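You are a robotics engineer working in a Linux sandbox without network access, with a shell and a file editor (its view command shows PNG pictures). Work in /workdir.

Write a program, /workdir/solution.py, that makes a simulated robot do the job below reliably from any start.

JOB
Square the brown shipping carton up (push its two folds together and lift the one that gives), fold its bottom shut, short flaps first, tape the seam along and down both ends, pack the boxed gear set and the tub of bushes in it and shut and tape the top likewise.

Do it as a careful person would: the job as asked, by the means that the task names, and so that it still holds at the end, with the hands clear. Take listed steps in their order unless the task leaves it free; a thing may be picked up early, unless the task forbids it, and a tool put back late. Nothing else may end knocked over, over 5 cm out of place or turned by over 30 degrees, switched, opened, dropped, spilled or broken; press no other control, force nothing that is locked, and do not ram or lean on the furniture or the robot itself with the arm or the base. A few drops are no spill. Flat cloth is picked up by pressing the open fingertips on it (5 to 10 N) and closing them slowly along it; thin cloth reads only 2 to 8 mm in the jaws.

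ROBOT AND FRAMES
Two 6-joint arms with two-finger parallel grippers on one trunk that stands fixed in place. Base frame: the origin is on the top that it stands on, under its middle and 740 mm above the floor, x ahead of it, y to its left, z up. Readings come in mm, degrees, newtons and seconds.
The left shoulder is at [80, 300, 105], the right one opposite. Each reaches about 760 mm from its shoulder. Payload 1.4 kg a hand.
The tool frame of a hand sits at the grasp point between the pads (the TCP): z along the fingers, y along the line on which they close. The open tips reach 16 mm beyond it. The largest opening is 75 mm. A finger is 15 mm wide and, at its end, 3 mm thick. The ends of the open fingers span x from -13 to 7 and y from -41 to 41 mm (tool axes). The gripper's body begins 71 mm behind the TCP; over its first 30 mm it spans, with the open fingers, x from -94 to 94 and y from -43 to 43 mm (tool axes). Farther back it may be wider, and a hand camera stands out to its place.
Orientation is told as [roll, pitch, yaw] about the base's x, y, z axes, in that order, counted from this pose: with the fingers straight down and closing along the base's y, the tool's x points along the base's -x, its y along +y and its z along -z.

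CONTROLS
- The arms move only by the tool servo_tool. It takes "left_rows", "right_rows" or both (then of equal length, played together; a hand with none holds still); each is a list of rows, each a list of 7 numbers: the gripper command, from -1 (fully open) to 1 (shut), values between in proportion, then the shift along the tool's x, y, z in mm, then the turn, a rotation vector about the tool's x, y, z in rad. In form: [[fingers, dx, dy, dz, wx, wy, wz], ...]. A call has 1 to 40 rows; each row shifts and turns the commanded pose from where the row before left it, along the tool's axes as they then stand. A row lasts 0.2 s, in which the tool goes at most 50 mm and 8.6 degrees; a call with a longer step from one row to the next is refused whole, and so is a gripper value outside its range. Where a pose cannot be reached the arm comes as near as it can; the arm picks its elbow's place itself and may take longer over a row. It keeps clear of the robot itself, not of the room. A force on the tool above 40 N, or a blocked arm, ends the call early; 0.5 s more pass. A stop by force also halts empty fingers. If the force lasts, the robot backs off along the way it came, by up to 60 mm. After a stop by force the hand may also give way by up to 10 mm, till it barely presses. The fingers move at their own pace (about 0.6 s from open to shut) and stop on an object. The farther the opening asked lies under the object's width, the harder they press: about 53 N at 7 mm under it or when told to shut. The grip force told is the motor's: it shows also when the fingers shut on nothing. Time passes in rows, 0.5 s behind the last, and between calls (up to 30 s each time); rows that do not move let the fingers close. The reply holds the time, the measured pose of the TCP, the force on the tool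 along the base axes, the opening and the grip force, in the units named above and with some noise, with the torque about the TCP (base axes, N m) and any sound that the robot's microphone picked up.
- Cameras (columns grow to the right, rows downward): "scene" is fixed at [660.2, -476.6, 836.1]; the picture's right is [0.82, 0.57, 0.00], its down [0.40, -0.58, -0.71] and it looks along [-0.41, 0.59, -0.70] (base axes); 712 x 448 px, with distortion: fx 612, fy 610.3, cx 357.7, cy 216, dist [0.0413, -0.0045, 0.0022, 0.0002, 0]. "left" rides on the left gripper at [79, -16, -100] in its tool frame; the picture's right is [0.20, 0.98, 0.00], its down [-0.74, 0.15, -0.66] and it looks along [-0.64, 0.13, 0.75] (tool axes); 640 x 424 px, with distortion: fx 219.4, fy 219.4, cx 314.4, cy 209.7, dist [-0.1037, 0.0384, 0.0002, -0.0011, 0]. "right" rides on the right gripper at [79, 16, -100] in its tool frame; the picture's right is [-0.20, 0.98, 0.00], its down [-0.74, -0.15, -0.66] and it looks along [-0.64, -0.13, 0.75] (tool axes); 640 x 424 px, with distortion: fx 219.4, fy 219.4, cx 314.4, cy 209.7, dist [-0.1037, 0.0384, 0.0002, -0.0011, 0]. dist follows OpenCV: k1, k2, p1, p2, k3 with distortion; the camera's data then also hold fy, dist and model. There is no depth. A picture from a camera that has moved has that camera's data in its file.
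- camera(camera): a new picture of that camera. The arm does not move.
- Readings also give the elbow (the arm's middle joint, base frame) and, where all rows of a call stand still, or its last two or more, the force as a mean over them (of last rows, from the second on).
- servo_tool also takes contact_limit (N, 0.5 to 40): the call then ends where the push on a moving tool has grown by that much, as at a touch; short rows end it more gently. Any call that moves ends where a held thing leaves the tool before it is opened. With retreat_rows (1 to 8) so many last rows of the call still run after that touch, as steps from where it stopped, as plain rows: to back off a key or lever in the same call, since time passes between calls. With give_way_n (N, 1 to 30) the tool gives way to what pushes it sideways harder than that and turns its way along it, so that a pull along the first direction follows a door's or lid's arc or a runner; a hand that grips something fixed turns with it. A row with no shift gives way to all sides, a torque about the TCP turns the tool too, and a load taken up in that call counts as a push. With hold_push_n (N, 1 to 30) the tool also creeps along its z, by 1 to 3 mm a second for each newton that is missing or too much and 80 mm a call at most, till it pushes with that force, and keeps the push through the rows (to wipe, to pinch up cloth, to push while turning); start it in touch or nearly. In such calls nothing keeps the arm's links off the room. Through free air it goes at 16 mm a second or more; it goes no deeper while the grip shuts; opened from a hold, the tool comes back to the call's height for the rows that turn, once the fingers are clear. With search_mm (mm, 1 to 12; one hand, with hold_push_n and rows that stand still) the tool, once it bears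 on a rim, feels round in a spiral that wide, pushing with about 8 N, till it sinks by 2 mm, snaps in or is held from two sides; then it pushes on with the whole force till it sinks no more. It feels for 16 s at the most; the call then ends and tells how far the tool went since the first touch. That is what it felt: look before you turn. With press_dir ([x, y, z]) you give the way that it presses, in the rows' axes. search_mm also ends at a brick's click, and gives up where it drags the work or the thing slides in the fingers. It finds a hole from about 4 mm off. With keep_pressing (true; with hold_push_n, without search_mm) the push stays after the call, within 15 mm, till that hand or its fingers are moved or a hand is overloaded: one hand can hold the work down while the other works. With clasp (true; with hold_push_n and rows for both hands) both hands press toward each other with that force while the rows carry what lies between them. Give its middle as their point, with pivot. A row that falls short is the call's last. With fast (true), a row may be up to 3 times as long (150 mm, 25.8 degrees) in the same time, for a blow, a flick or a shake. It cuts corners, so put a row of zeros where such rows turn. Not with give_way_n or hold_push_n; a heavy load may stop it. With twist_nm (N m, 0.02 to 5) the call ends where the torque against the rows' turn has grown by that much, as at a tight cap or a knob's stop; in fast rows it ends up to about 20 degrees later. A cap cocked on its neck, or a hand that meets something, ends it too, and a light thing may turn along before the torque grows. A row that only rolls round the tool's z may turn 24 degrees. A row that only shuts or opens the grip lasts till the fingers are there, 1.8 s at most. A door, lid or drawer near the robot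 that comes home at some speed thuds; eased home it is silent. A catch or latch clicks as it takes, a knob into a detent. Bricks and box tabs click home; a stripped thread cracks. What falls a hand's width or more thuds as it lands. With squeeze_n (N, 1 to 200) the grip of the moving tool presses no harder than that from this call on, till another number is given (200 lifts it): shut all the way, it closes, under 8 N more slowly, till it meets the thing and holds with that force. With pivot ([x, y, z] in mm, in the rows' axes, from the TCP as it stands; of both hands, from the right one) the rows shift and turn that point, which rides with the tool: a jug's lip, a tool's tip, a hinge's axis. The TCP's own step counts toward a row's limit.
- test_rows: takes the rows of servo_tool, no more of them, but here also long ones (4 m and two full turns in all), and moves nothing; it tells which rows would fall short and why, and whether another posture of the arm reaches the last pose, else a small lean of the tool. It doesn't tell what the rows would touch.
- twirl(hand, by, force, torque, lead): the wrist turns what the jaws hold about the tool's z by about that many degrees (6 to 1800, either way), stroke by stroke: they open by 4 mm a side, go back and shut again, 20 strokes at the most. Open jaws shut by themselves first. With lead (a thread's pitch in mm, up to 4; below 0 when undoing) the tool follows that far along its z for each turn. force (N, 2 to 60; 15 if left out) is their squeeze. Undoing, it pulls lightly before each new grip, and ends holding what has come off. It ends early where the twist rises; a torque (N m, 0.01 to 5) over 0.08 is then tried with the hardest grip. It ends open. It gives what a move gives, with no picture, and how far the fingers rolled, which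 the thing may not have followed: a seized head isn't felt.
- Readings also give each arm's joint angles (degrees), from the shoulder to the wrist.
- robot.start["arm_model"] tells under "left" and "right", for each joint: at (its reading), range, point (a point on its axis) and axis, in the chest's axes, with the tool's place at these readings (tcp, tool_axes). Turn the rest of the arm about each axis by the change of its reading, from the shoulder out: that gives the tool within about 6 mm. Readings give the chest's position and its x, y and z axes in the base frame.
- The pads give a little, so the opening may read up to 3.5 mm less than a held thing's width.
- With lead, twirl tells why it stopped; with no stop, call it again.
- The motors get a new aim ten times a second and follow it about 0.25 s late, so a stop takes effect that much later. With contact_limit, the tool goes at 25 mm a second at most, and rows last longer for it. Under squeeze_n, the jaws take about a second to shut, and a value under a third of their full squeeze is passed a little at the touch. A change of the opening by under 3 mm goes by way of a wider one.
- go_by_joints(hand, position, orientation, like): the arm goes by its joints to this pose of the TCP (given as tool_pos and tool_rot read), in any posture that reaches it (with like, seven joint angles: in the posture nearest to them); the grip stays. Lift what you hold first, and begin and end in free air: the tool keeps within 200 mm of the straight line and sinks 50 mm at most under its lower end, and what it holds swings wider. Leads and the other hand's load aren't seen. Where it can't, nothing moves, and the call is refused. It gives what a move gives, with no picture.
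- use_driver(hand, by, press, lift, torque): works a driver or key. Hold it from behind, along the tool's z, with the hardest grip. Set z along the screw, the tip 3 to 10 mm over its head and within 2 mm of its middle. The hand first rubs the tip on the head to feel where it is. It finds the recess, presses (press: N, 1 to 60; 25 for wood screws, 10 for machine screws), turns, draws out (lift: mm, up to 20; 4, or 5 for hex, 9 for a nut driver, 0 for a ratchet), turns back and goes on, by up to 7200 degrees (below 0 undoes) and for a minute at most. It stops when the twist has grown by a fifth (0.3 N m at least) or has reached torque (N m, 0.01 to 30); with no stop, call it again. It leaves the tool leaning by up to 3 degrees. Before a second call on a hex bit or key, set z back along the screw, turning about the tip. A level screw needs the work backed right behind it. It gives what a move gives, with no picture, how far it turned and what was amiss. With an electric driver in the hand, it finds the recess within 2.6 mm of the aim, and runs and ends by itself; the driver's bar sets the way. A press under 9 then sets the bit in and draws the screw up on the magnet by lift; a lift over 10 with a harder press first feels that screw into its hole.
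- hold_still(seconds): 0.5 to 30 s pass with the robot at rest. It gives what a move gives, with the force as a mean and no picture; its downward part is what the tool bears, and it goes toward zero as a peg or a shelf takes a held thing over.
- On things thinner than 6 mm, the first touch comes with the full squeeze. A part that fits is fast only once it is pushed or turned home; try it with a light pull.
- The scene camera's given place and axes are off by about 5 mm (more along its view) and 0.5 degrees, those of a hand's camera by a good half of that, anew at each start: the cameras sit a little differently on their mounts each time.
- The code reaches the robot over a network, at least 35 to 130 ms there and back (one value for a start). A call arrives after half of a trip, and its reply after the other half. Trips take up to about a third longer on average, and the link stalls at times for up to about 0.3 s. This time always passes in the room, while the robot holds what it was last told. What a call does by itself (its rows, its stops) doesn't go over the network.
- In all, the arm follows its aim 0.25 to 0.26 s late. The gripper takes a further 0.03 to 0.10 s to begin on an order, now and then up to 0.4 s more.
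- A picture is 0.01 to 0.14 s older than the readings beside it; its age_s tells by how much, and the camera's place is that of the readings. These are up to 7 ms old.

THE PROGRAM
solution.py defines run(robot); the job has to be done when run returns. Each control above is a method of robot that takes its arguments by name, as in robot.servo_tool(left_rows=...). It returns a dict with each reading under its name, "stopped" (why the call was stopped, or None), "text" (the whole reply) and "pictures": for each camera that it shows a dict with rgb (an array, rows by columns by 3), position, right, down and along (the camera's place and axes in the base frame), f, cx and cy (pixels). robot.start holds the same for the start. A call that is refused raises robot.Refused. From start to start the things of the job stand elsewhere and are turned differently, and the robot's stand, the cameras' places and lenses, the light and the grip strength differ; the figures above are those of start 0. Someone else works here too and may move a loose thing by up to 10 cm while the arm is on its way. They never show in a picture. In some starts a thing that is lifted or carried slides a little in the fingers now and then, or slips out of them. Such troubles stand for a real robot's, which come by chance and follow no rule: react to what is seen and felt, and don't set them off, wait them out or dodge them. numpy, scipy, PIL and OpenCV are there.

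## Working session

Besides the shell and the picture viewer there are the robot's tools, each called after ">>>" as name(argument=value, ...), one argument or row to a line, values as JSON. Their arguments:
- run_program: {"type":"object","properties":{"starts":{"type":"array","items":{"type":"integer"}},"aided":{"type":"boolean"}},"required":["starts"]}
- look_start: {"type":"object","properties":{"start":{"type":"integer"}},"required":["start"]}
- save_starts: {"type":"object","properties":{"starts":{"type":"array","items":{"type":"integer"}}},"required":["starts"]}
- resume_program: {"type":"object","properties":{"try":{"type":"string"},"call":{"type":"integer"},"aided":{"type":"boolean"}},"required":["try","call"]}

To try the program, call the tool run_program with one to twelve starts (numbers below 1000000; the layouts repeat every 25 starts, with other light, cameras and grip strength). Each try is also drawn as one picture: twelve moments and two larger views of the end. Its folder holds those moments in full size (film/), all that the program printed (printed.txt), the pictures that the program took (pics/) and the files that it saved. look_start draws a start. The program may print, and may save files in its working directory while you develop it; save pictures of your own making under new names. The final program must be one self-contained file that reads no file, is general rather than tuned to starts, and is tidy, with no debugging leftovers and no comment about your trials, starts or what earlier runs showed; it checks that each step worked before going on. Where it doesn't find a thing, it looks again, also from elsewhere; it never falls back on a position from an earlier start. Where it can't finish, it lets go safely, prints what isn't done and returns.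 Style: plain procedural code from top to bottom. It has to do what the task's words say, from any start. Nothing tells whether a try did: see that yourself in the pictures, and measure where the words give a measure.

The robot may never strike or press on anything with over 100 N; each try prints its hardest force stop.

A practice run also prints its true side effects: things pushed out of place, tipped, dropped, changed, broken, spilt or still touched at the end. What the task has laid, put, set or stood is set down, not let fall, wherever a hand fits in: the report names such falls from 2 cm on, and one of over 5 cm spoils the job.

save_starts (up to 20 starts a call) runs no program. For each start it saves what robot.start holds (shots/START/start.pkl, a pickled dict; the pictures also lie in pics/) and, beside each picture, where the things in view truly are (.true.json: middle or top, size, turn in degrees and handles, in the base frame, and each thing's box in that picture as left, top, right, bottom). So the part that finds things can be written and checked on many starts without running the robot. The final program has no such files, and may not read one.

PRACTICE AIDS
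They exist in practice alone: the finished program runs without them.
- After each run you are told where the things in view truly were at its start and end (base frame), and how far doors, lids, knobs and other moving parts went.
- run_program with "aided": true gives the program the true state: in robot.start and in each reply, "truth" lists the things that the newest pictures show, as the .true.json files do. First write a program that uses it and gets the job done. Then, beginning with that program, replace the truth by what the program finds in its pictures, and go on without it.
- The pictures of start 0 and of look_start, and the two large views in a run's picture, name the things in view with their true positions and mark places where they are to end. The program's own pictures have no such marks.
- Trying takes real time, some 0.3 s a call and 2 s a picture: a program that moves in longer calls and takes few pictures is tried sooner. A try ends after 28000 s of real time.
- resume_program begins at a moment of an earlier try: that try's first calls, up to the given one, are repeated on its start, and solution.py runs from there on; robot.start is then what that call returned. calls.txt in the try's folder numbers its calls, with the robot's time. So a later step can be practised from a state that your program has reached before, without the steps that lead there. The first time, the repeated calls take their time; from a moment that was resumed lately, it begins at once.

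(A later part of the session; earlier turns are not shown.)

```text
truly, at the start (base frame, mm): boxed gear set middle [325.0, -148.0, 18.0], turned 94.0 degrees; brown shipping carton inside top [257.0, 140.0, 79.0], turned 90.0 degrees; tub of bushes middle [247.0, -28.0, 19.0], turned -104.0 degrees; brown shipping carton back bottom flap middle [301.0, 290.0, 11.0], turned to 0.0 degrees (shut 90.0, open 0.0); brown shipping carton right bottom flap middle [297.0, 320.0, 4.0], turned to -0.0 degrees (shut 90.0, open 0.0); blue plug middle [325.0, -444.0, 7.0], turned -90.0 degrees; brown shipping carton back wall middle [215.0, 290.0, 11.0], turned to 178.0 degrees (shut 90.0, open 0.0); brown shipping carton front bottom flap middle [301.0, 140.0, 2.0], turned to 0.0 degrees (shut 90.0, open 0.0); brown shipping carton right wall middle [215.0, 320.0, 4.0], turned to 2.0 degrees (shut 90.0, open 0.0); brown shipping carton left bottom flap middle [297.0, 110.0, 8.0], turned to 0.0 degrees (shut 90.0, open 0.0); blue plug middle [325.0, -496.0, 7.0], turned -90.0 degrees; brown shipping carton left wall middle [215.0, 110.0, 8.0], turned to 2.0 degrees (shut 90.0, open 0.0); brown shipping carton back top flap middle [129.0, 290.0, 11.0], turned to 0.0 degrees (shut 90.0, open 0.0); brown shipping carton right top flap middle [133.0, 320.0, 4.0], turned to -0.0 degrees (shut 90.0, open 0.0); blue motor lead middle [201.0, -470.0, 3.0]; brown shipping carton front top flap middle [129.0, 140.0, 2.0], turned to 0.0 degrees (shut 90.0, open 0.0)
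truly, at the end (base frame, mm): brown shipping carton middle [194.0, 152.0, 50.0], turned 44.0 degrees; brown shipping carton right top flap middle [295.0, 144.0, 94.0], turned to 90.0 degrees (shut 90.0, open 0.0); brown shipping carton right wall middle [323.0, 170.0, 50.0], turned to 91.2 degrees (shut 90.0, open 0.0); blue plug middle [325.0, -444.0, 7.0], turned -90.0 degrees; brown shipping carton front top flap middle [221.0, 125.0, 98.0], turned to 90.3 degrees (shut 90.0, open 0.0); brown shipping carton back top flap middle [272.0, 67.0, 98.0], turned to 90.3 degrees (shut 90.0, open 0.0); blue plug middle [325.0, -496.0, 7.0], turned -90.0 degrees; blue motor lead middle [201.0, -470.0, 3.0]; brown shipping carton back wall middle [299.0, 39.0, 50.0], turned to 88.8 degrees (shut 90.0, open 0.0); red tape gun middle [183.0, 546.0, 29.0], turned -170.0 degrees
truly, parts that move: brown shipping carton back bottom flap turns from 90 (shut) to 0 (open) degrees: 0 at the start, -1.5 to 90.4 on the way, 90 at the end; brown shipping carton right bottom flap turns from 90 (shut) to 0 (open) degrees: -0 at the start, -0 to 149.7 on the way, 89.7 at the end; brown shipping carton back wall turns from 90 (shut) to 0 (open) degrees: 178 at the start, 45 to 178 on the way, 88.8 at the end; brown shipping carton front bottom flap turns from 90 (shut) to 0 (open) degrees: 0 at the start, -1.5 to 90.4 on the way, 90 at the end; brown shipping carton right wall turns from 90 (shut) to 0 (open) degrees: 2 at the start, 2 to 135 on the way, 91.2 at the end; brown shipping carton left bottom flap turns from 90 (shut) to 0 (open) degrees: 0 at the start, 0 to 153.5 on the way, 89.7 at the end; brown shipping carton left wall turns from 90 (shut) to 0 (open) degrees: 2 at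 the start, 2 to 135 on the way, 91.2 at the end; brown shipping carton back top flap turns from 90 (shut) to 0 (open) degrees: 0 at the start, -0.4 to 90.3 on the way, 90.3 at the end

start 141: the program ran to its end; ended at 1256 s after 595 calls; force stops 0; side effects: none; picture: runs/101_start141/film.png
truly, at the start (base frame, mm): brown shipping carton middle [280.0, 91.0, 2.0], turned 90.0 degrees; boxed gear set middle [251.0, -62.0, 18.0], turned 176.0 degrees; brown shipping carton inside top [322.0, 91.0, 79.0], turned 90.0 degrees; tub of bushes middle [171.0, -179.0, 19.0], turned -10.0 degrees; brown shipping carton back bottom flap middle [366.0, 242.0, 11.0], turned to 0.0 degrees (shut 90.0, open 0.0); brown shipping carton back wall middle [279.0, 241.0, 11.0], turned to 178.0 degrees (shut 90.0, open 0.0); brown shipping carton front bottom flap middle [367.0, 92.0, 2.0], turned to 0.0 degrees (shut 90.0, open 0.0); brown shipping carton back top flap middle [193.0, 241.0, 11.0], turned to 0.0 degrees (shut 90.0, open 0.0); blue plug middle [325.0, -494.0, 7.0], turned -90.0 degrees; brown shipping carton left bottom flap middle [363.0, 61.0, 8.0], turned to 0.0 degrees (shut 90.0, open 0.0); brown shipping carton left wall middle [280.0, 61.0, 8.0], turned to 2.0 degrees (shut 90.0, open 0.0); blue plug middle [325.0, -546.0, 7.0], turned -90.0 degrees; brown shipping carton front top flap middle [194.0, 91.0, 2.0], turned to 0.0 degrees (shut 90.0, open 0.0); brown shipping carton left top flap middle [198.0, 61.0, 8.0], turned to 0.0 degrees (shut 90.0, open 0.0); blue motor lead middle [201.0, -520.0, 3.0]; red tape gun middle [91.0, 490.0, 29.0], turned 179.0 degrees
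truly, at the end (base frame, mm): brown shipping carton middle [200.0, 154.0, 50.0], turned 41.0 degrees; brown shipping carton right top flap middle [299.0, 141.0, 94.0], turned to 89.7 degrees (shut 90.0, open 0.0); brown shipping carton right wall middle [328.0, 165.0, 50.0], turned to 92.4 degrees (shut 90.0, open 0.0); brown shipping carton front top flap middle [225.0, 125.0, 99.0], turned to 89.1 degrees (shut 90.0, open 0.0); brown shipping carton back top flap middle [271.0, 63.0, 98.0], turned to 89.5 degrees (shut 90.0, open 0.0); blue plug middle [325.0, -494.0, 7.0], turned -90.0 degrees; brown shipping carton back wall middle [297.0, 34.0, 50.0], turned to 87.6 degrees (shut 90.0, open 0.0); blue plug middle [325.0, -546.0, 7.0], turned -90.0 degrees; brown shipping carton left top flap middle [198.0, 47.0, 94.0], turned to 89.7 degrees (shut 90.0, open 0.0); blue motor lead middle [201.0, -520.0, 3.0]; brown shipping carton left wall middle [168.0, 23.0, 50.0], turned to 92.4 degrees (shut 90.0, open 0.0); red tape gun middle [92.0, 502.0, 29.0], turned 179.0 degrees
truly, parts that move: brown shipping carton back bottom flap turns from 90 (shut) to 0 (open) degrees: 0 at the start, 0 to 90.3 on the way, 90 at the end; brown shipping carton back wall turns from 90 (shut) to 0 (open) degrees: 178 at the start, 45 to 178 on the way, 87.6 at the end; brown shipping carton front bottom flap turns from 90 (shut) to 0 (open) degrees: 0 at the start, 0 to 90.3 on the way, 90 at the end; brown shipping carton back top flap turns from 90 (shut) to 0 (open) degrees: 0 at the start, -1.5 to 90.3 on the way, 89.5 at the end; brown shipping carton left bottom flap turns from 90 (shut) to 0 (open) degrees: 0 at the start, 0 to 152.5 on the way, 89.7 at the end; brown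 shipping carton left wall turns from 90 (shut) to 0 (open) degrees: 2 at the start, 2 to 135 on the way, 92.4 at the end; brown shipping carton front top flap turns from 90 (shut) to 0 (open) degrees: 0 at the start, -0.2 to 90.3 on the way, 89.1 at the end; brown shipping carton left top flap turns from 90 (shut) to 0 (open) degrees: 0 at the start, 0 to 128.9 on the way, 89.7 at the end

start 143: the program ran to its end; ended at 1247 s after 584 calls; force stops 0; side effects: none; picture: runs/101_start143/film.png
truly, at the start (base frame, mm): brown shipping carton inside top [257.0, 140.0, 79.0], turned 90.0 degrees; tub of bushes middle [171.0, -158.0, 19.0], turned 99.0 degrees; brown shipping carton back bottom flap middle [301.0, 290.0, 11.0], turned to 0.0 degrees (shut 90.0, open 0.0); blue plug middle [325.0, -444.0, 7.0], turned -90.0 degrees; brown shipping carton back wall middle [215.0, 290.0, 11.0], turned to 178.0 degrees (shut 90.0, open 0.0); brown shipping carton front bottom flap middle [301.0, 140.0, 2.0], turned to 0.0 degrees (shut 90.0, open 0.0); brown shipping carton left bottom flap middle [297.0, 110.0, 8.0], turned to 0.0 degrees (shut 90.0, open 0.0); blue plug middle [325.0, -496.0, 7.0], turned -90.0 degrees; brown shipping carton left wall middle [215.0, 110.0, 8.0], turned to 2.0 degrees (shut 90.0, open 0.0); brown shipping carton back top flap middle [129.0, 290.0, 11.0], turned to 0.0 degrees (shut 90.0, open 0.0); blue motor lead middle [201.0, -470.0, 3.0]; brown shipping carton front top flap middle [129.0, 140.0, 2.0], turned to 0.0 degrees (shut 90.0, open 0.0); brown shipping carton left top flap middle [133.0, 110.0, 8.0], turned to 0.0 degrees (shut 90.0, open 0.0); red tape gun middle [186.0, 541.0, 29.0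], turned -170.0 degrees
truly, at the end (base frame, mm): brown shipping carton middle [189.0, 153.0, 50.0], turned 43.0 degrees; brown shipping carton right top flap middle [290.0, 142.0, 94.0], turned to 90.0 degrees (shut 90.0, open 0.0); brown shipping carton right wall middle [319.0, 167.0, 50.0], turned to 91.2 degrees (shut 90.0, open 0.0); blue plug middle [325.0, -444.0, 7.0], turned -90.0 degrees; brown shipping carton front top flap middle [215.0, 125.0, 98.0], turned to 90.3 degrees (shut 90.0, open 0.0); brown shipping carton back top flap middle [265.0, 65.0, 98.0], turned to 90.3 degrees (shut 90.0, open 0.0); blue plug middle [325.0, -496.0, 7.0], turned -90.0 degrees; blue motor lead middle [201.0, -470.0, 3.0]; brown shipping carton back wall middle [291.0, 37.0, 50.0], turned to 88.8 degrees (shut 90.0, open 0.0); brown shipping carton left top flap middle [190.0, 48.0, 94.0], turned to 90.0 degrees (shut 90.0, open 0.0); red tape gun middle [177.0, 544.0, 29.0], turned -172.0 degrees; brown shipping carton left wall middle [162.0, 23.0, 50.0], turned to 91.2 degrees (shut 90.0, open 0.0)
truly, parts that move: brown shipping carton back bottom flap turns from 90 (shut) to 0 (open) degrees: 0 at the start, -1.5 to 90.4 on the way, 90 at the end; brown shipping carton back wall turns from 90 (shut) to 0 (open) degrees: 178 at the start, 45 to 178 on the way, 88.8 at the end; brown shipping carton front bottom flap turns from 90 (shut) to 0 (open) degrees: 0 at the start, -1.5 to 90.3 on the way, 90 at the end; brown shipping carton left bottom flap turns from 90 (shut) to 0 (open) degrees: 0 at the start, 0 to 151.9 on the way, 89.7 at the end; brown shipping carton left wall turns from 90 (shut) to 0 (open) degrees: 2 at the start, 2 to 135 on the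 way, 91.2 at the end; brown shipping carton back top flap turns from 90 (shut) to 0 (open) degrees: 0 at the start, -2.4 to 90.3 on the way, 90.3 at the end; brown shipping carton front top flap turns from 90 (shut) to 0 (open) degrees: 0 at the start, 0 to 90.3 on the way, 90.3 at the end; brown shipping carton left top flap turns from 90 (shut) to 0 (open) degrees: 0 at the start, 0 to 127.7 on the way, 90 at the end

start 144: the program ran to its end; ended at 1241 s after 595 calls; force stops 0; side effects: none; picture: runs/101_start144/film.png
truly, at the start (base frame, mm): brown shipping carton middle [215.0, 140.0, 2.0], turned 90.0 degrees; boxed gear set middle [309.0, -122.0, 18.0], turned 121.0 degrees; brown shipping carton inside top [257.0, 140.0, 79.0], turned 90.0 degrees; tub of bushes middle [152.0, -12.0, 19.0], turned 123.0 degrees; brown shipping carton back bottom flap middle [301.0, 290.0, 11.0], turned to 0.0 degrees (shut 90.0, open 0.0); blue plug middle [325.0, -444.0, 7.0], turned -90.0 degrees; brown shipping carton back wall middle [215.0, 290.0, 11.0], turned to 178.0 degrees (shut 90.0, open 0.0); brown shipping carton front bottom flap middle [301.0, 140.0, 2.0], turned to 0.0 degrees (shut 90.0, open 0.0); brown shipping carton left bottom flap middle [297.0, 110.0, 8.0], turned to 0.0 degrees (shut 90.0, open 0.0); blue plug middle [325.0, -496.0, 7.0], turned -90.0 degrees; brown shipping carton left wall middle [215.0, 110.0, 8.0], turned to 2.0 degrees (shut 90.0, open 0.0); brown shipping carton back top flap middle [129.0, 290.0, 11.0], turned to 0.0 degrees (shut 90.0, open 0.0); blue motor lead middle [201.0, -470.0, 3.0]; brown shipping carton front top flap middle [129.0, 140.0, 2.0], turned to 0.0 degrees (shut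 90.0, open 0.0); brown shipping carton left top flap middle [133.0, 110.0, 8.0], turned to 0.0 degrees (shut 90.0, open 0.0); red tape gun middle [186.0, 541.0, 29.0], turned -170.0 degrees
truly, at the end (base frame, mm): brown shipping carton middle [198.0, 151.0, 50.0], turned 41.0 degrees; brown shipping carton right top flap middle [302.0, 139.0, 94.0], turned to 90.0 degrees (shut 90.0, open 0.0); brown shipping carton right wall middle [331.0, 164.0, 50.0], turned to 88.5 degrees (shut 90.0, open 0.0); blue plug middle [325.0, -444.0, 7.0], turned -90.0 degrees; brown shipping carton front top flap middle [223.0, 122.0, 98.0], turned to 90.3 degrees (shut 90.0, open 0.0); brown shipping carton back top flap middle [277.0, 67.0, 98.0], turned to 90.0 degrees (shut 90.0, open 0.0); blue plug middle [325.0, -496.0, 7.0], turned -90.0 degrees; brown shipping carton back wall middle [302.0, 38.0, 50.0], turned to 91.5 degrees (shut 90.0, open 0.0); blue motor lead middle [201.0, -470.0, 3.0]; brown shipping carton left top flap middle [197.0, 50.0, 94.0], turned to 90.0 degrees (shut 90.0, open 0.0); red tape gun middle [183.0, 549.0, 29.0], turned -170.0 degrees; brown shipping carton left wall middle [169.0, 24.0, 50.0], turned to 88.5 degrees (shut 90.0, open 0.0)
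truly, parts that move: brown shipping carton back bottom flap turns from 90 (shut) to 0 (open) degrees: 0 at the start, -1.5 to 90.4 on the way, 90 at the end; brown shipping carton back wall turns from 90 (shut) to 0 (open) degrees: 178 at the start, 45 to 178 on the way, 91.5 at the end; brown shipping carton front bottom flap turns from 90 (shut) to 0 (open) degrees: 0 at the start, -1.5 to 90.4 on the way, 90 at the end; brown shipping carton left bottom flap turns from 90 (shut) to 0 (open) degrees: 0 at the start, 0 to 150.7 on the way, 89.7 at the end; brown shipping carton left wall turns from 90 (shut) to 0 (open) degrees: 2 at the start, 2 to 135 on the way, 88.5 at the end; brown shipping carton back top flap turns from 90 (shut) to 0 (open) degrees: 0 at the start, -1.4 to 90.3 on the way, 90 at the end; brown shipping carton front top flap turns from 90 (shut) to 0 (open) degrees: 0 at the start, -0.2 to 90.3 on the way, 90.3 at the end; brown shipping carton left top flap turns from 90 (shut) to 0 (open) degrees: 0 at the start, 0 to 129 on the way, 90 at the end

start 145: the program ran to its end; ended at 1266 s after 591 calls; force stops 0; side effects: none; picture: runs/101_start145/film.png
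truly, at the start (base frame, mm): brown shipping carton middle [215.0, 140.0, 2.0], turned 90.0 degrees; boxed gear set middle [319.0, -148.0, 18.0], turned 51.0 degrees; brown shipping carton inside top [257.0, 140.0, 79.0], turned 90.0 degrees; tub of bushes middle [178.0, -6.0, 19.0], turned 71.0 degrees; brown shipping carton back bottom flap middle [301.0, 290.0, 11.0], turned to 0.0 degrees (shut 90.0, open 0.0); blue plug middle [325.0, -444.0, 7.0], turned -90.0 degrees; brown shipping carton back wall middle [215.0, 290.0, 11.0], turned to 178.0 degrees (shut 90.0, open 0.0); brown shipping carton front bottom flap middle [301.0, 140.0, 2.0], turned to 0.0 degrees (shut 90.0, open 0.0); brown shipping carton left bottom flap middle [297.0, 110.0, 8.0], turned to 0.0 degrees (shut 90.0, open 0.0); blue plug middle [325.0, -496.0, 7.0], turned -90.0 degrees; brown shipping carton left wall middle [215.0, 110.0, 8.0], turned to 2.0 degrees (shut 90.0, open 0.0); brown shipping carton back top flap middle [129.0, 290.0, 11.0], turned to 0.0 degrees (shut 90.0, open 0.0); blue motor lead middle [201.0, -470.0, 3.0]; brown shipping carton front top flap middle [129.0, 140.0, 2.0], turned to 0.0 degrees (shut 90.0, open 0.0); brown shipping carton left top flap middle [133.0, 110.0, 8.0], turned to 0.0 degrees (shut 90.0, open 0.0); red tape gun middle [186.0, 541.0, 29.0], turned -170.0 degrees
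truly, at the end (base frame, mm): brown shipping carton middle [190.0, 155.0, 50.0], turned 45.0 degrees; brown shipping carton right top flap middle [292.0, 150.0, 94.0], turned to 90.0 degrees (shut 90.0, open 0.0); brown shipping carton right wall middle [319.0, 176.0, 50.0], turned to 90.5 degrees (shut 90.0, open 0.0); blue plug middle [325.0, -444.0, 7.0], turned -90.0 degrees; brown shipping carton front top flap middle [217.0, 128.0, 98.0], turned to 90.3 degrees (shut 90.0, open 0.0); brown shipping carton back top flap middle [271.0, 73.0, 98.0], turned to 90.3 degrees (shut 90.0, open 0.0); blue plug middle [325.0, -496.0, 7.0], turned -90.0 degrees; brown shipping carton back wall middle [298.0, 46.0, 50.0], turned to 89.5 degrees (shut 90.0, open 0.0); blue motor lead middle [201.0, -470.0, 3.0]; brown shipping carton left top flap middle [196.0, 51.0, 94.0], turned to 90.0 degrees (shut 90.0, open 0.0); red tape gun middle [181.0, 541.0, 29.0], turned -170.0 degrees; brown shipping carton left wall middle [168.0, 25.0, 50.0], turned to 90.5 degrees (shut 90.0, open 0.0)
truly, parts that move: brown shipping carton back bottom flap turns from 90 (shut) to 0 (open) degrees: 0 at the start, 0 to 90.4 on the way, 90 at the end; brown shipping carton back wall turns from 90 (shut) to 0 (open) degrees: 178 at the start, 45 to 178 on the way, 89.5 at the end; brown shipping carton front bottom flap turns from 90 (shut) to 0 (open) degrees: 0 at the start, 0 to 90.4 on the way, 90 at the end; brown shipping carton left bottom flap turns from 90 (shut) to 0 (open) degrees: 0 at the start, 0 to 154.2 on the way, 89.7 at the end; brown shipping carton left wall turns from 90 (shut) to 0 (open) degrees: 2 at the start, 2 to 135 on the way, 90.5 at the end; brown shipping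 carton back top flap turns from 90 (shut) to 0 (open) degrees: 0 at the start, -2.1 to 90.3 on the way, 90.3 at the end; brown shipping carton front top flap turns from 90 (shut) to 0 (open) degrees: 0 at the start, -0.8 to 90.3 on the way, 90.3 at the end; brown shipping carton left top flap turns from 90 (shut) to 0 (open) degrees: 0 at the start, 0 to 128.8 on the way, 90 at the end

start 149: the program ran to its end; ended at 1529 s after 751 calls; force stops 0; side effects: none; picture: runs/101_start149/film.png
truly, at the start (base frame, mm): brown shipping carton middle [140.0, -125.0, 2.0], turned -104.0 degrees; boxed gear set middle [116.0, 143.0, 18.0], turned -33.0 degrees; brown shipping carton inside top [100.0, -115.0, 79.0], turned -104.0 degrees; tub of bushes middle [226.0, 135.0, 19.0], turned 21.0 degrees; brown shipping carton back top flap middle [187.0, -292.0, 11.0], turned to 0.0 degrees (shut 90.0, open 0.0); brown shipping carton front top flap middle [224.0, -147.0, 2.0], turned to 0.0 degrees (shut 90.0, open 0.0); brown shipping carton left top flap middle [228.0, -117.0, 8.0], turned to 0.0 degrees (shut 90.0, open 0.0); brown shipping carton back wall middle [103.0, -270.0, 11.0], turned to 178.0 degrees (shut 90.0, open 0.0); red tape gun middle [180.0, -513.0, 29.0], turned 28.0 degrees; carton leaflet middle [482.0, -78.0, 133.0], turned -102.0 degrees; brown shipping carton left wall middle [148.0, -96.0, 8.0], turned to 2.0 degrees (shut 90.0, open 0.0); brown shipping carton back bottom flap middle [20.0, -249.0, 11.0], turned to 0.0 degrees (shut 90.0, open 0.0); brown shipping carton front bottom flap middle [57.0, -104.0, 2.0], turned to 0.0 degrees (shut 90.0, open 0.0); brown shipping carton left bottom flap middle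 [68.0, -76.0, 8.0], turned to 0.0 degrees (shut 90.0, open 0.0); blue motor lead middle [149.0, 520.0, 3.0]
truly, at the end (base frame, mm): brown shipping carton middle [297.0, 31.0, 50.0], turned -144.0 degrees; brown shipping carton left top flap middle [305.0, 131.0, 94.0], turned to 90.0 degrees (shut 90.0, open 0.0); brown shipping carton left wall middle [334.0, 155.0, 50.0], turned to 87.4 degrees (shut 90.0, open 0.0); brown shipping carton back top flap middle [223.0, 120.0, 98.0], turned to 90.3 degrees (shut 90.0, open 0.0); brown shipping carton back wall middle [200.0, 151.0, 50.0], turned to 92.6 degrees (shut 90.0, open 0.0); brown shipping carton front top flap middle [274.0, 62.0, 98.0], turned to 90.3 degrees (shut 90.0, open 0.0); carton leaflet middle [482.0, -78.0, 133.0], turned -102.0 degrees; red tape gun middle [177.0, -515.0, 29.0], turned 27.0 degrees; brown shipping carton right top flap middle [192.0, 52.0, 94.0], turned to 90.0 degrees (shut 90.0, open 0.0); blue motor lead middle [149.0, 520.0, 3.0]; brown shipping carton right wall middle [162.0, 28.0, 50.0], turned to 87.4 degrees (shut 90.0, open 0.0)
truly, parts that move: brown shipping carton back top flap turns from 90 (shut) to 0 (open) degrees: 0 at the start, -0.8 to 90.3 on the way, 90.3 at the end; brown shipping carton front top flap turns from 90 (shut) to 0 (open) degrees: 0 at the start, 0 to 90.3 on the way, 90.3 at the end; brown shipping carton left top flap turns from 90 (shut) to 0 (open) degrees: 0 at the start, 0 to 129 on the way, 90 at the end; brown shipping carton back wall turns from 90 (shut) to 0 (open) degrees: 178 at the start, 45 to 178 on the way, 92.6 at the end; brown shipping carton left wall turns from 90 (shut) to 0 (open) degrees: 2 at the start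, 2 to 135 on the way, 87.4 at the end; brown shipping carton back bottom flap turns from 90 (shut) to 0 (open) degrees: 0 at the start, -1.4 to 90.3 on the way, 90 at the end; brown shipping carton front bottom flap turns from 90 (shut) to 0 (open) degrees: 0 at the start, -1.4 to 90.3 on the way, 90 at the end; brown shipping carton left bottom flap turns from 90 (shut) to 0 (open) degrees: 0 at the start, 0 to 148.5 on the way, 89.7 at the end
Could not tape the top: the tape does not lie along the seam and down both ends
```

```bash
cd /workdir && for s in 132 149 131; do echo == $s; cat runs/101_start$s/printed.txt; done; python3 ver.py 101 153 131 132 158 134 160; cp v/a.png v/b1.png; python3 ver.py 101 138 141 143 144 145 149; cp v/a.png v/b2.png; cat ver.py | head -40
```

```text
== 132
Could not find the things: not all things are seen clearly
== 149
Could not tape the top: the tape does not lie along the seam and down both ends
== 131
153 [356, 617] [447, 484]
131 [377, 698] [499, 533]
132 [78, 404, 685] [82, 84, 88, 90, 92, 95, 98, 100, 102, 105, 107, 109, 112, 114, 116, 118, 121, 123, 125, 127, 487, 526]
158 [358, 611] [439, 474]
134 [353, 650] [452, 488]
160 [341, 618] [434, 470]
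138 [344, 602] [443, 473]
141 [375, 630] [464, 498]
143 [359, 619] [450, 487]
144 [357, 630] [442, 469]
145 [346, 626] [428, 460]
149 [379, 674, 763] [486, 518]
# ver.py RUN starts... : tape pictures (near end and seam, far end) for bottom and top, and the goods inside
from tools import *
import sys
def crop(p,c,r,size):
    u=proj(p,np.array(c,float)); k=size/2/(r*p['f']/np.linalg.norm(p['position']-c))
    u=np.clip(u,size/2/k*0.8,np.array(p['rgb'].shape[1::-1])-size/2/k*0.8)
    return cv2.warpAffine(p['rgb'],np.array([[k,0,size/2-k*u[0]],[0,k,size/2-k*u[1]]]),(size,size),flags=cv2.INTER_CUBIC)
def pics(run):
    return sorted([(int(os.path.basename(f).split('_')[0]),os.path.basename(f).split('_')[1][0],f) for f in glob.glob(f'runs/{run}/pics/*.png')])
if __name__=='__main__':
  ims=[];labs=[]
  for s in sys.argv[2:]:
    P=pics(f'{sys.argv[1]}_start{s}')+[(9999,'x','')]
    lone=[i for i in range(30,len(P)-1) if P[i+1][0]>P[i][0]+1 and P[i-1][0]<P[i][0]-1]
    far=[i for i in lone if ''.join(p[1] for p in P[i-3:i+1])=='slrl' and P[i][0]-P[i-1][0]<=4]
    goods=[i for i in lone if i not in far]
    bot=[i for i in far if i<goods[0]]
    print(s,[P[i][0] for i in far],[P[i][0] for i in goods])
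    for i,z,r in ((bot[-1]-1,150,190),(bot[-1],150,190),(goods[-1],40,200),(far[-1]-1,70,190),(far[-1],70,190)):
        c=[205,145,z] if int(s)%25 in (22,5) and z!=40 else [245,95,z]
        ims.append(crop(load(P[i][2]),c,r,250)); labs.append(f'{s} {P[i][0]}{P[i][1]}')
  sheet(ims,5,labels=labs)
```

View /workdir/v/b1.png

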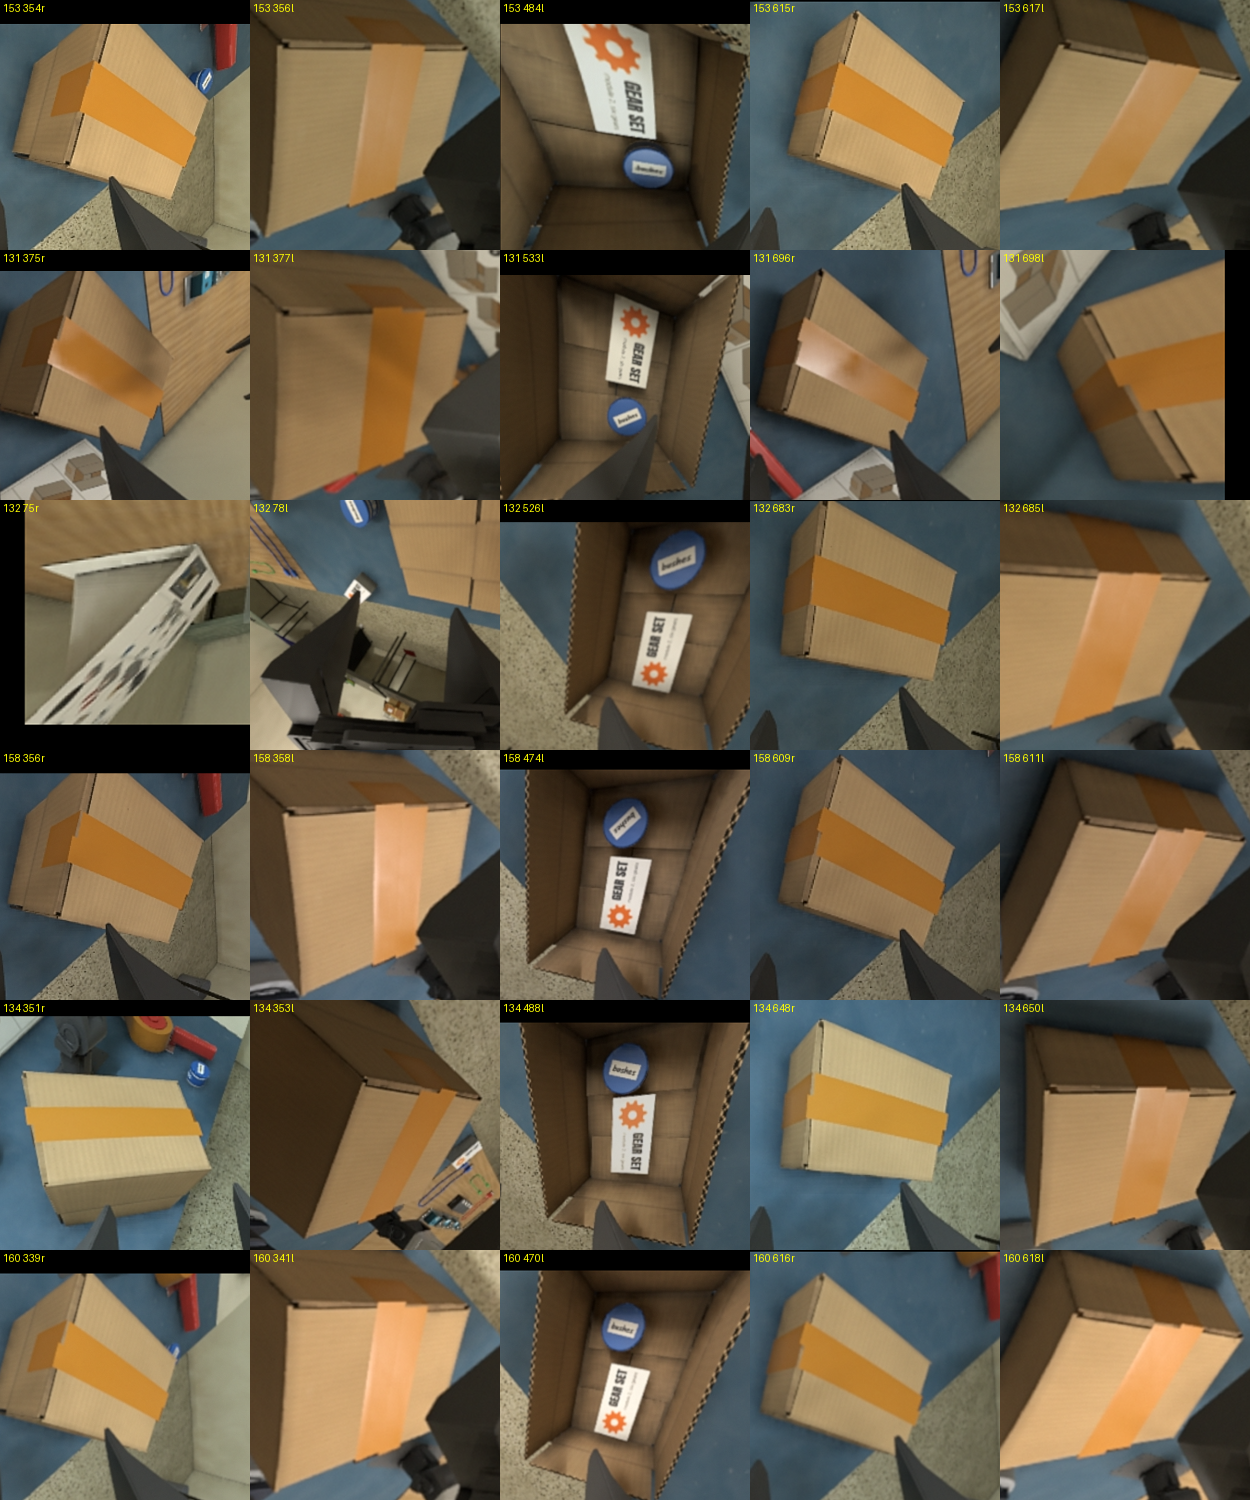

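View /workdir/v/b2.png

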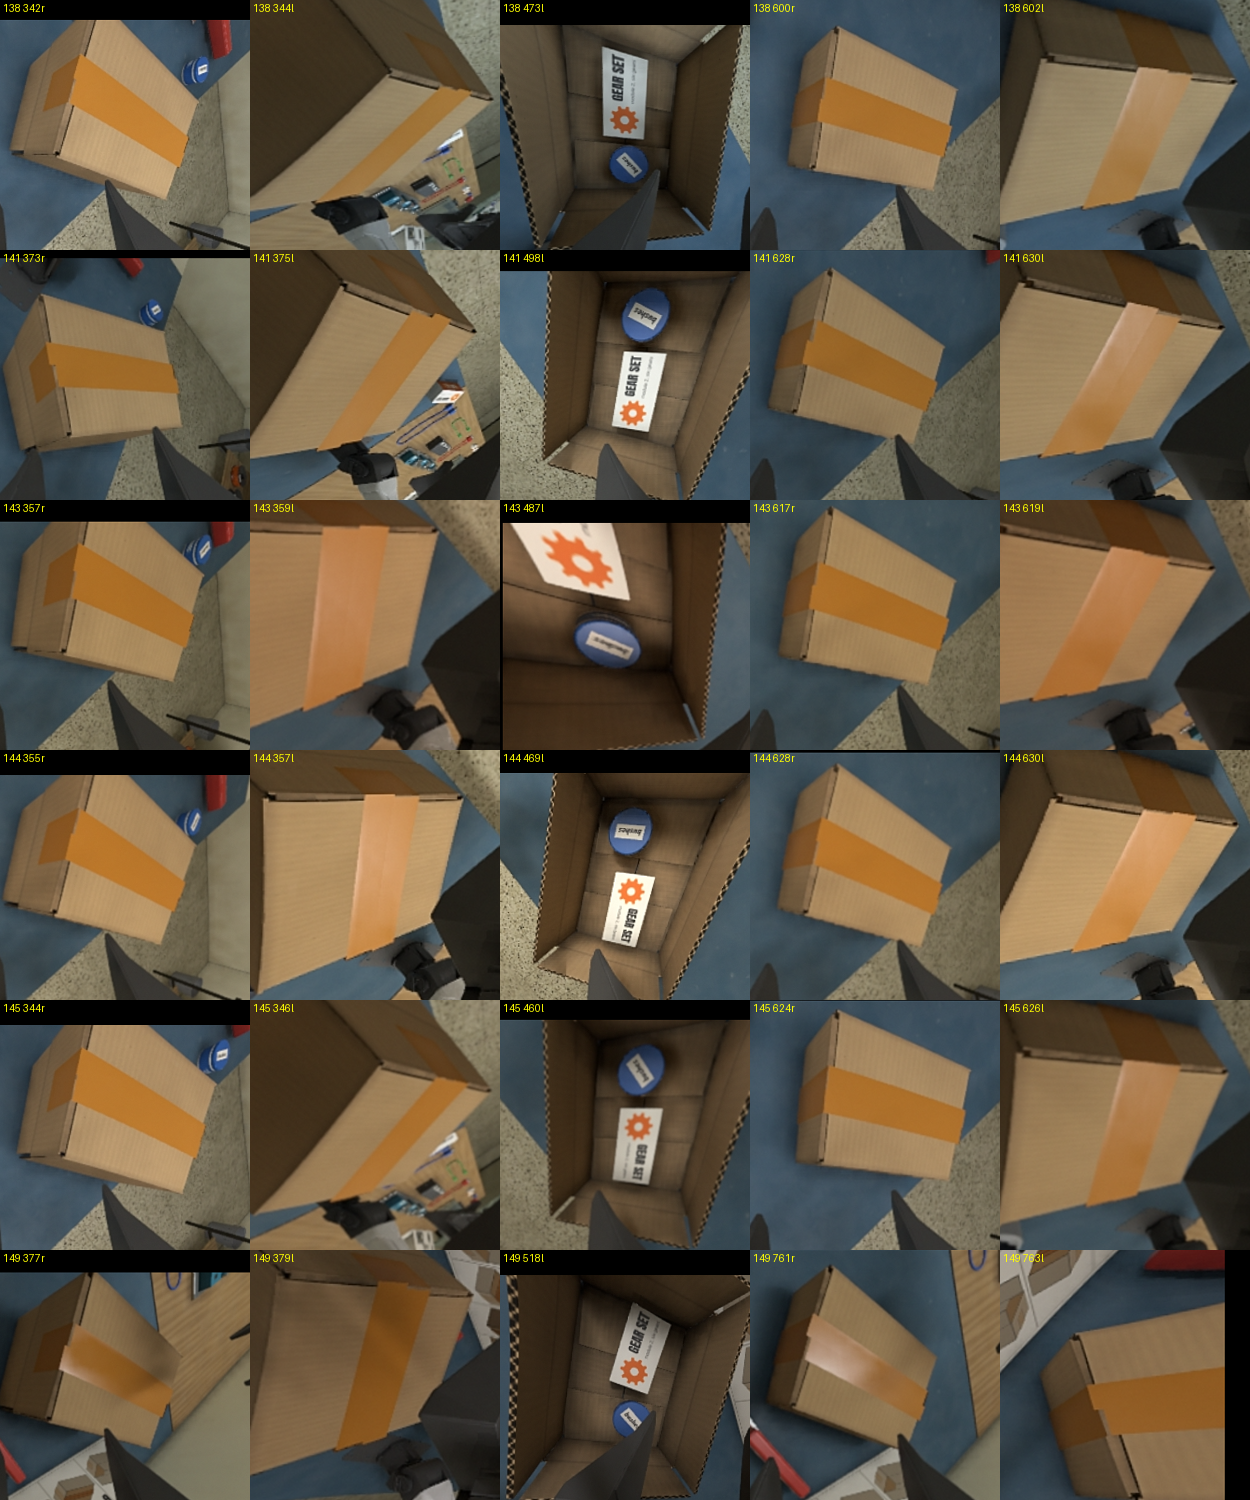

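```bash
cd /workdir && cat pv.py; ls runs/101_start134/pics | grep -E "^(34[5-9]|35[0-9])_"; ls runs/101_start149/pics | grep -E "^(6[5-9][0-9]|7[0-9][0-9])_" | tr '\n' ' '; python3 pv.py 3 0.8 101_132:402,404 101_134:349,350 101_141:375 101_143:359 101_149:670,672,674,759,761,763; cp v/a.png v/b3.png
```

```text
# pv.py cols scale RUN_start:n,n ... : the program's pictures by number
from tools import *
import sys
ims=[];labs=[]
for a in sys.argv[3:]:
    run,I=a.split(':')
    for n in I.split(','):
        f=glob.glob('runs/'+run.replace('_','_start')+f'/pics/{int(n):03d}_*.png')[0]; ims.append(f); labs.append(run+' '+os.path.basename(f))
sheet(ims,int(sys.argv[1]),scale=float(sys.argv[2]),labels=labs)
349_scene.json
349_scene.png
350_left.json
350_left.png
351_right.json
351_right.png
353_left.json
353_left.png
661_left.json 661_left.png 662_scene.json 662_scene.png 670_scene.json 670_scene.png 671_left.json 671_left.png 672_right.json 672_right.png 674_left.json 674_left.png 680_scene.json 680_scene.png 681_left.json 681_left.png 682_right.json 682_right.png 687_left.json 687_left.png 688_scene.json 688_scene.png 694_left.json 694_left.png 695_scene.json 695_scene.png 700_scene.json 700_scene.png 701_right.json 701_right.png 702_left.json 702_left.png 709_scene.json 709_scene.png 710_right.json 710_right.png 750_left.json 750_left.png 751_scene.json 751_scene.png 759_scene.json 759_scene.png 760_left.json 760_left.png 761_right.json 761_right.png 763_left.json 763_left.png 769_right.json 769_right.png 770_scene.json 770_scene.png 775_right.json 775_right.png 776_scene.json 776_scene.png 780_right.json 780_right.png 781_scene.json 781_scene.png 
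```

View /workdir/v/b3.png

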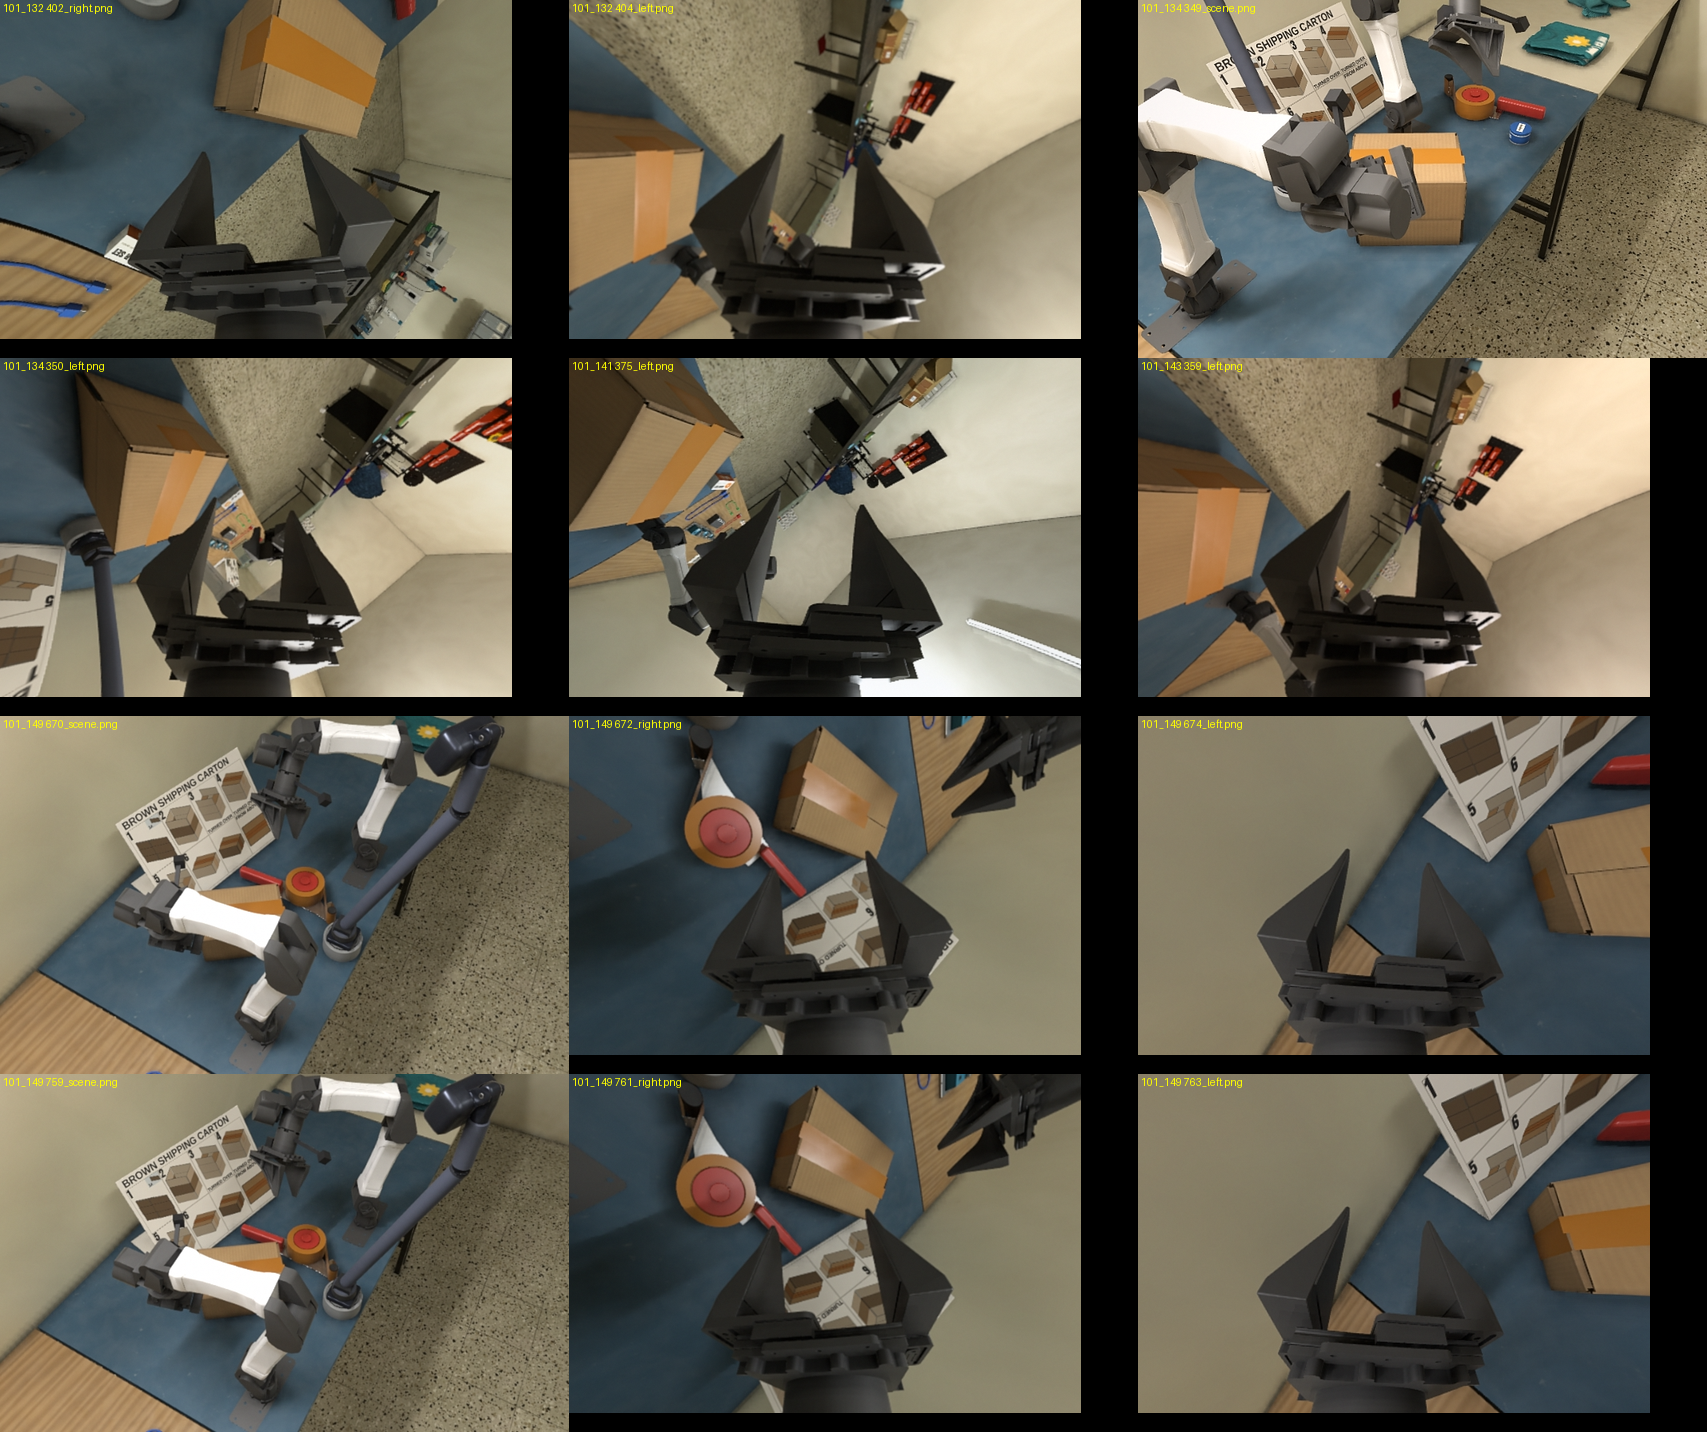

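```bash
cd /workdir && head -5 runs/101_start134/calls.txt | cut -c1-220; for s in 153 131 132 158 134 160 138 141 143 144 145 149; do echo "$s: $(grep -ciE 'thud|slip|left the|leaves|refus|blocked|crack' runs/101_start$s/calls.txt)"; grep -iE 'thud|slip|left the|leaves|refus|blocked|crack' runs/101_start$s/calls.txt | cut -c1-200 | head -5; done; echo 100; grep -iE 'thud|slip|left the|leaves|refus|blocked|crack' runs/100_start*/calls.txt | cut -c1-200 | head; ls runs/101_start134/pics | grep png | awk -F_ '$1>353 && $1<520' | tr '\n' ' '; ls runs/101_start134/film
```

```text
1 1.2 s go_by_joints
2 2.0 s go_by_joints
3 6.4 s servo_tool
4 9.4 s servo_tool
5 9.5 s camera
153: 0
131: 0
132: 0
158: 0
134: 0
160: 0
138: 0
141: 0
143: 0
144: 0
145: 0
149: 0
100
363_scene.png 364_left.png 365_right.png 376_scene.png 377_left.png 378_right.png 387_scene.png 388_left.png 389_right.png 400_scene.png 401_left.png 402_right.png 411_scene.png 412_left.png 413_right.png 418_right.png 419_scene.png 421_scene.png 422_right.png 425_right.png 426_scene.png 435_scene.png 436_left.png 452_right.png 455_left.png 456_scene.png 461_left.png 462_scene.png 469_scene.png 470_right.png 488_left.png 491_scene.png 492_left.png 493_right.png 504_scene.png 505_left.png 506_right.png 00_0s.png
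01_82s.png
02_199s.png
03_350s.png
04_523s.png
05_636s.png
06_818s.png
07_929s.png
08_1076s.png
09_1140s.png
10_1244s.png
11_1292s.png
```

View /workdir/runs/101_start134/film.png

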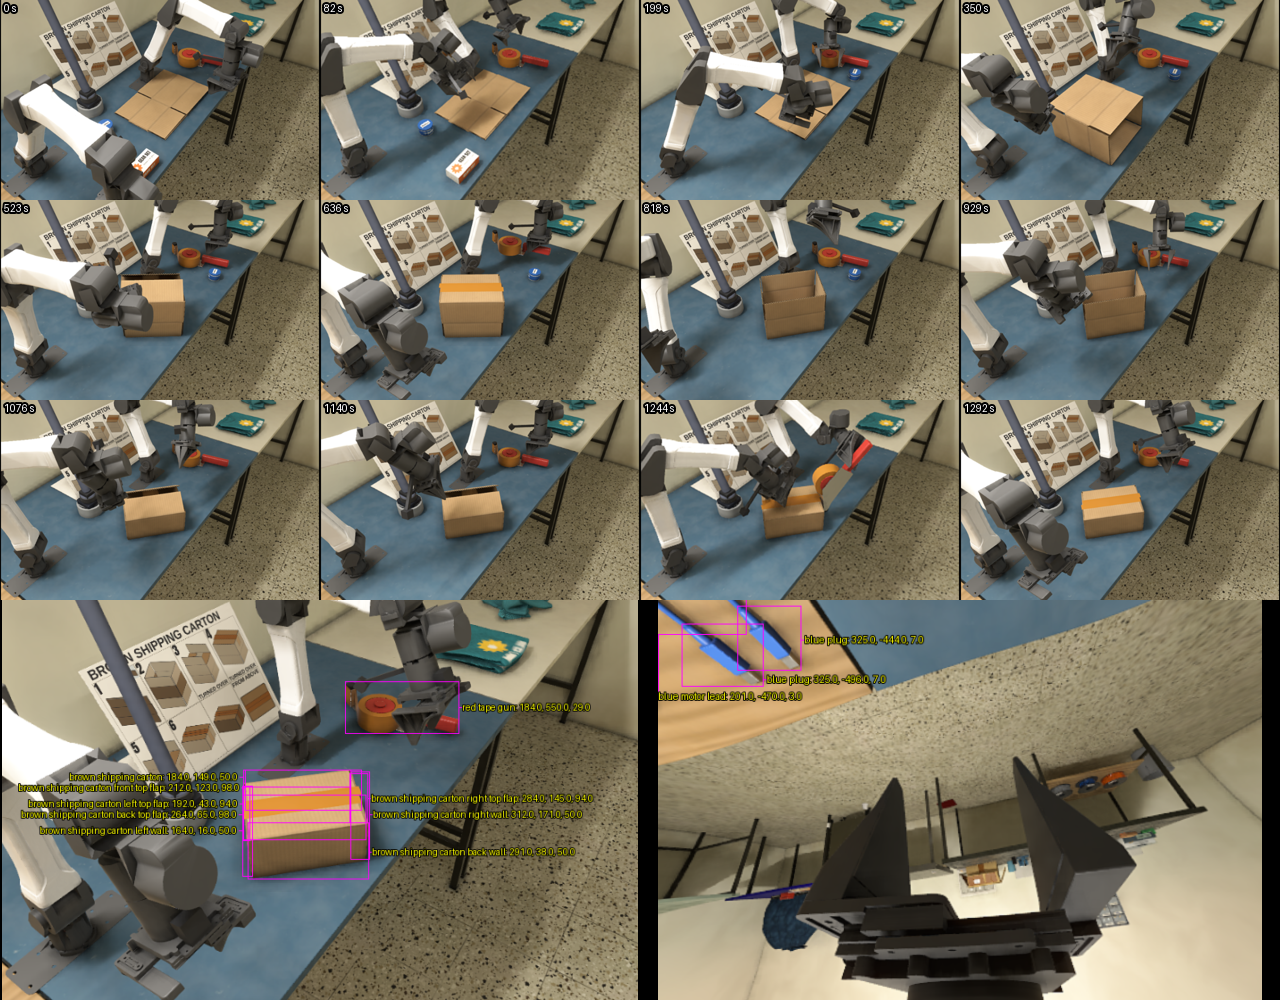

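```bash
cd /workdir && python3 pv.py 3 0.8 101_134:365,378,389,402,413,493,506,492,648; cp v/a.png v/b4.png; cmp solution.py final_100.py && echo same; tail -60 solution.py
```

```text
same
    T, gap = aim(hand), room(hand)
    away = unit((T[:3, 3] - (S["box"]["T"][:3, 3] if "box" in S else 0)) * [1, 1, 0] + 20 * EZ)
    ways = [true_ik(hand, shifted(T, d * unit(way))) for d in (30, 60) for way in (away, away + EZ, EZ, EZ - T[:3, 2], -T[:3, 2])]
    best = max([S["aim"][hand]] + [q for q, spare in ways if spare > 0], key=lambda q: min(gap(q), 35))
    follow({hand: np.linspace(S["aim"][hand], best, 6)})


def let_go():
    """Free both hands, set down what they hold, and look again at all that may have moved."""
    attempt("ease off", partial(follow, {h: [S["aim"][h]] * 2 for h in HANDS}, {h: NO_PUSH for h in HANDS}))
    for hand in sorted(HANDS, key=lambda h: S["holds"][h] is not None):
        attempt("draw the %s hand back" % hand, partial(back_off, hand))
        if S["holds"][OTHER[hand]]:
            take_clear(hand)
    for hand in HANDS:
        name = S["holds"][hand]
        if name and holds_on(hand):
            put(hand, S[name])
        elif name:
            release(hand, name)
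            seek(name)
    if "table" in S:
        observe()


def attempt(name, step):
    """Do a step; True if it worked."""
    try:
        step()
    except (Trouble, ValueError, S["robot"].Refused) as why:
        print("Could not %s: %s" % (name, why))
        return False
    return True


def take_clear(hand):
    attempt("take the %s hand clear" % hand, partial(travel, hand, HOME, margin=16))


def see_through(name, step):
    """Do a step, and begin it anew after a mishap; True if it worked in the end."""
    for S["failures"] in range(5):
        if attempt(name, step):
            return True
        if not any(attempt("let go", let_go) for _ in range(3)) and any(S["holds"].values()):
            break
    return False


def run(robot):
    begin(robot)
    draw_postures()
    for hand in HANDS:
        anchor(hand)
    for k, (name, step) in enumerate(STEPS):
        if not see_through(name, step):
            print("Not done: " + ", ".join(name for name, _ in STEPS[k:]))
            break
    for hand in HANDS:
        take_clear(hand)
```

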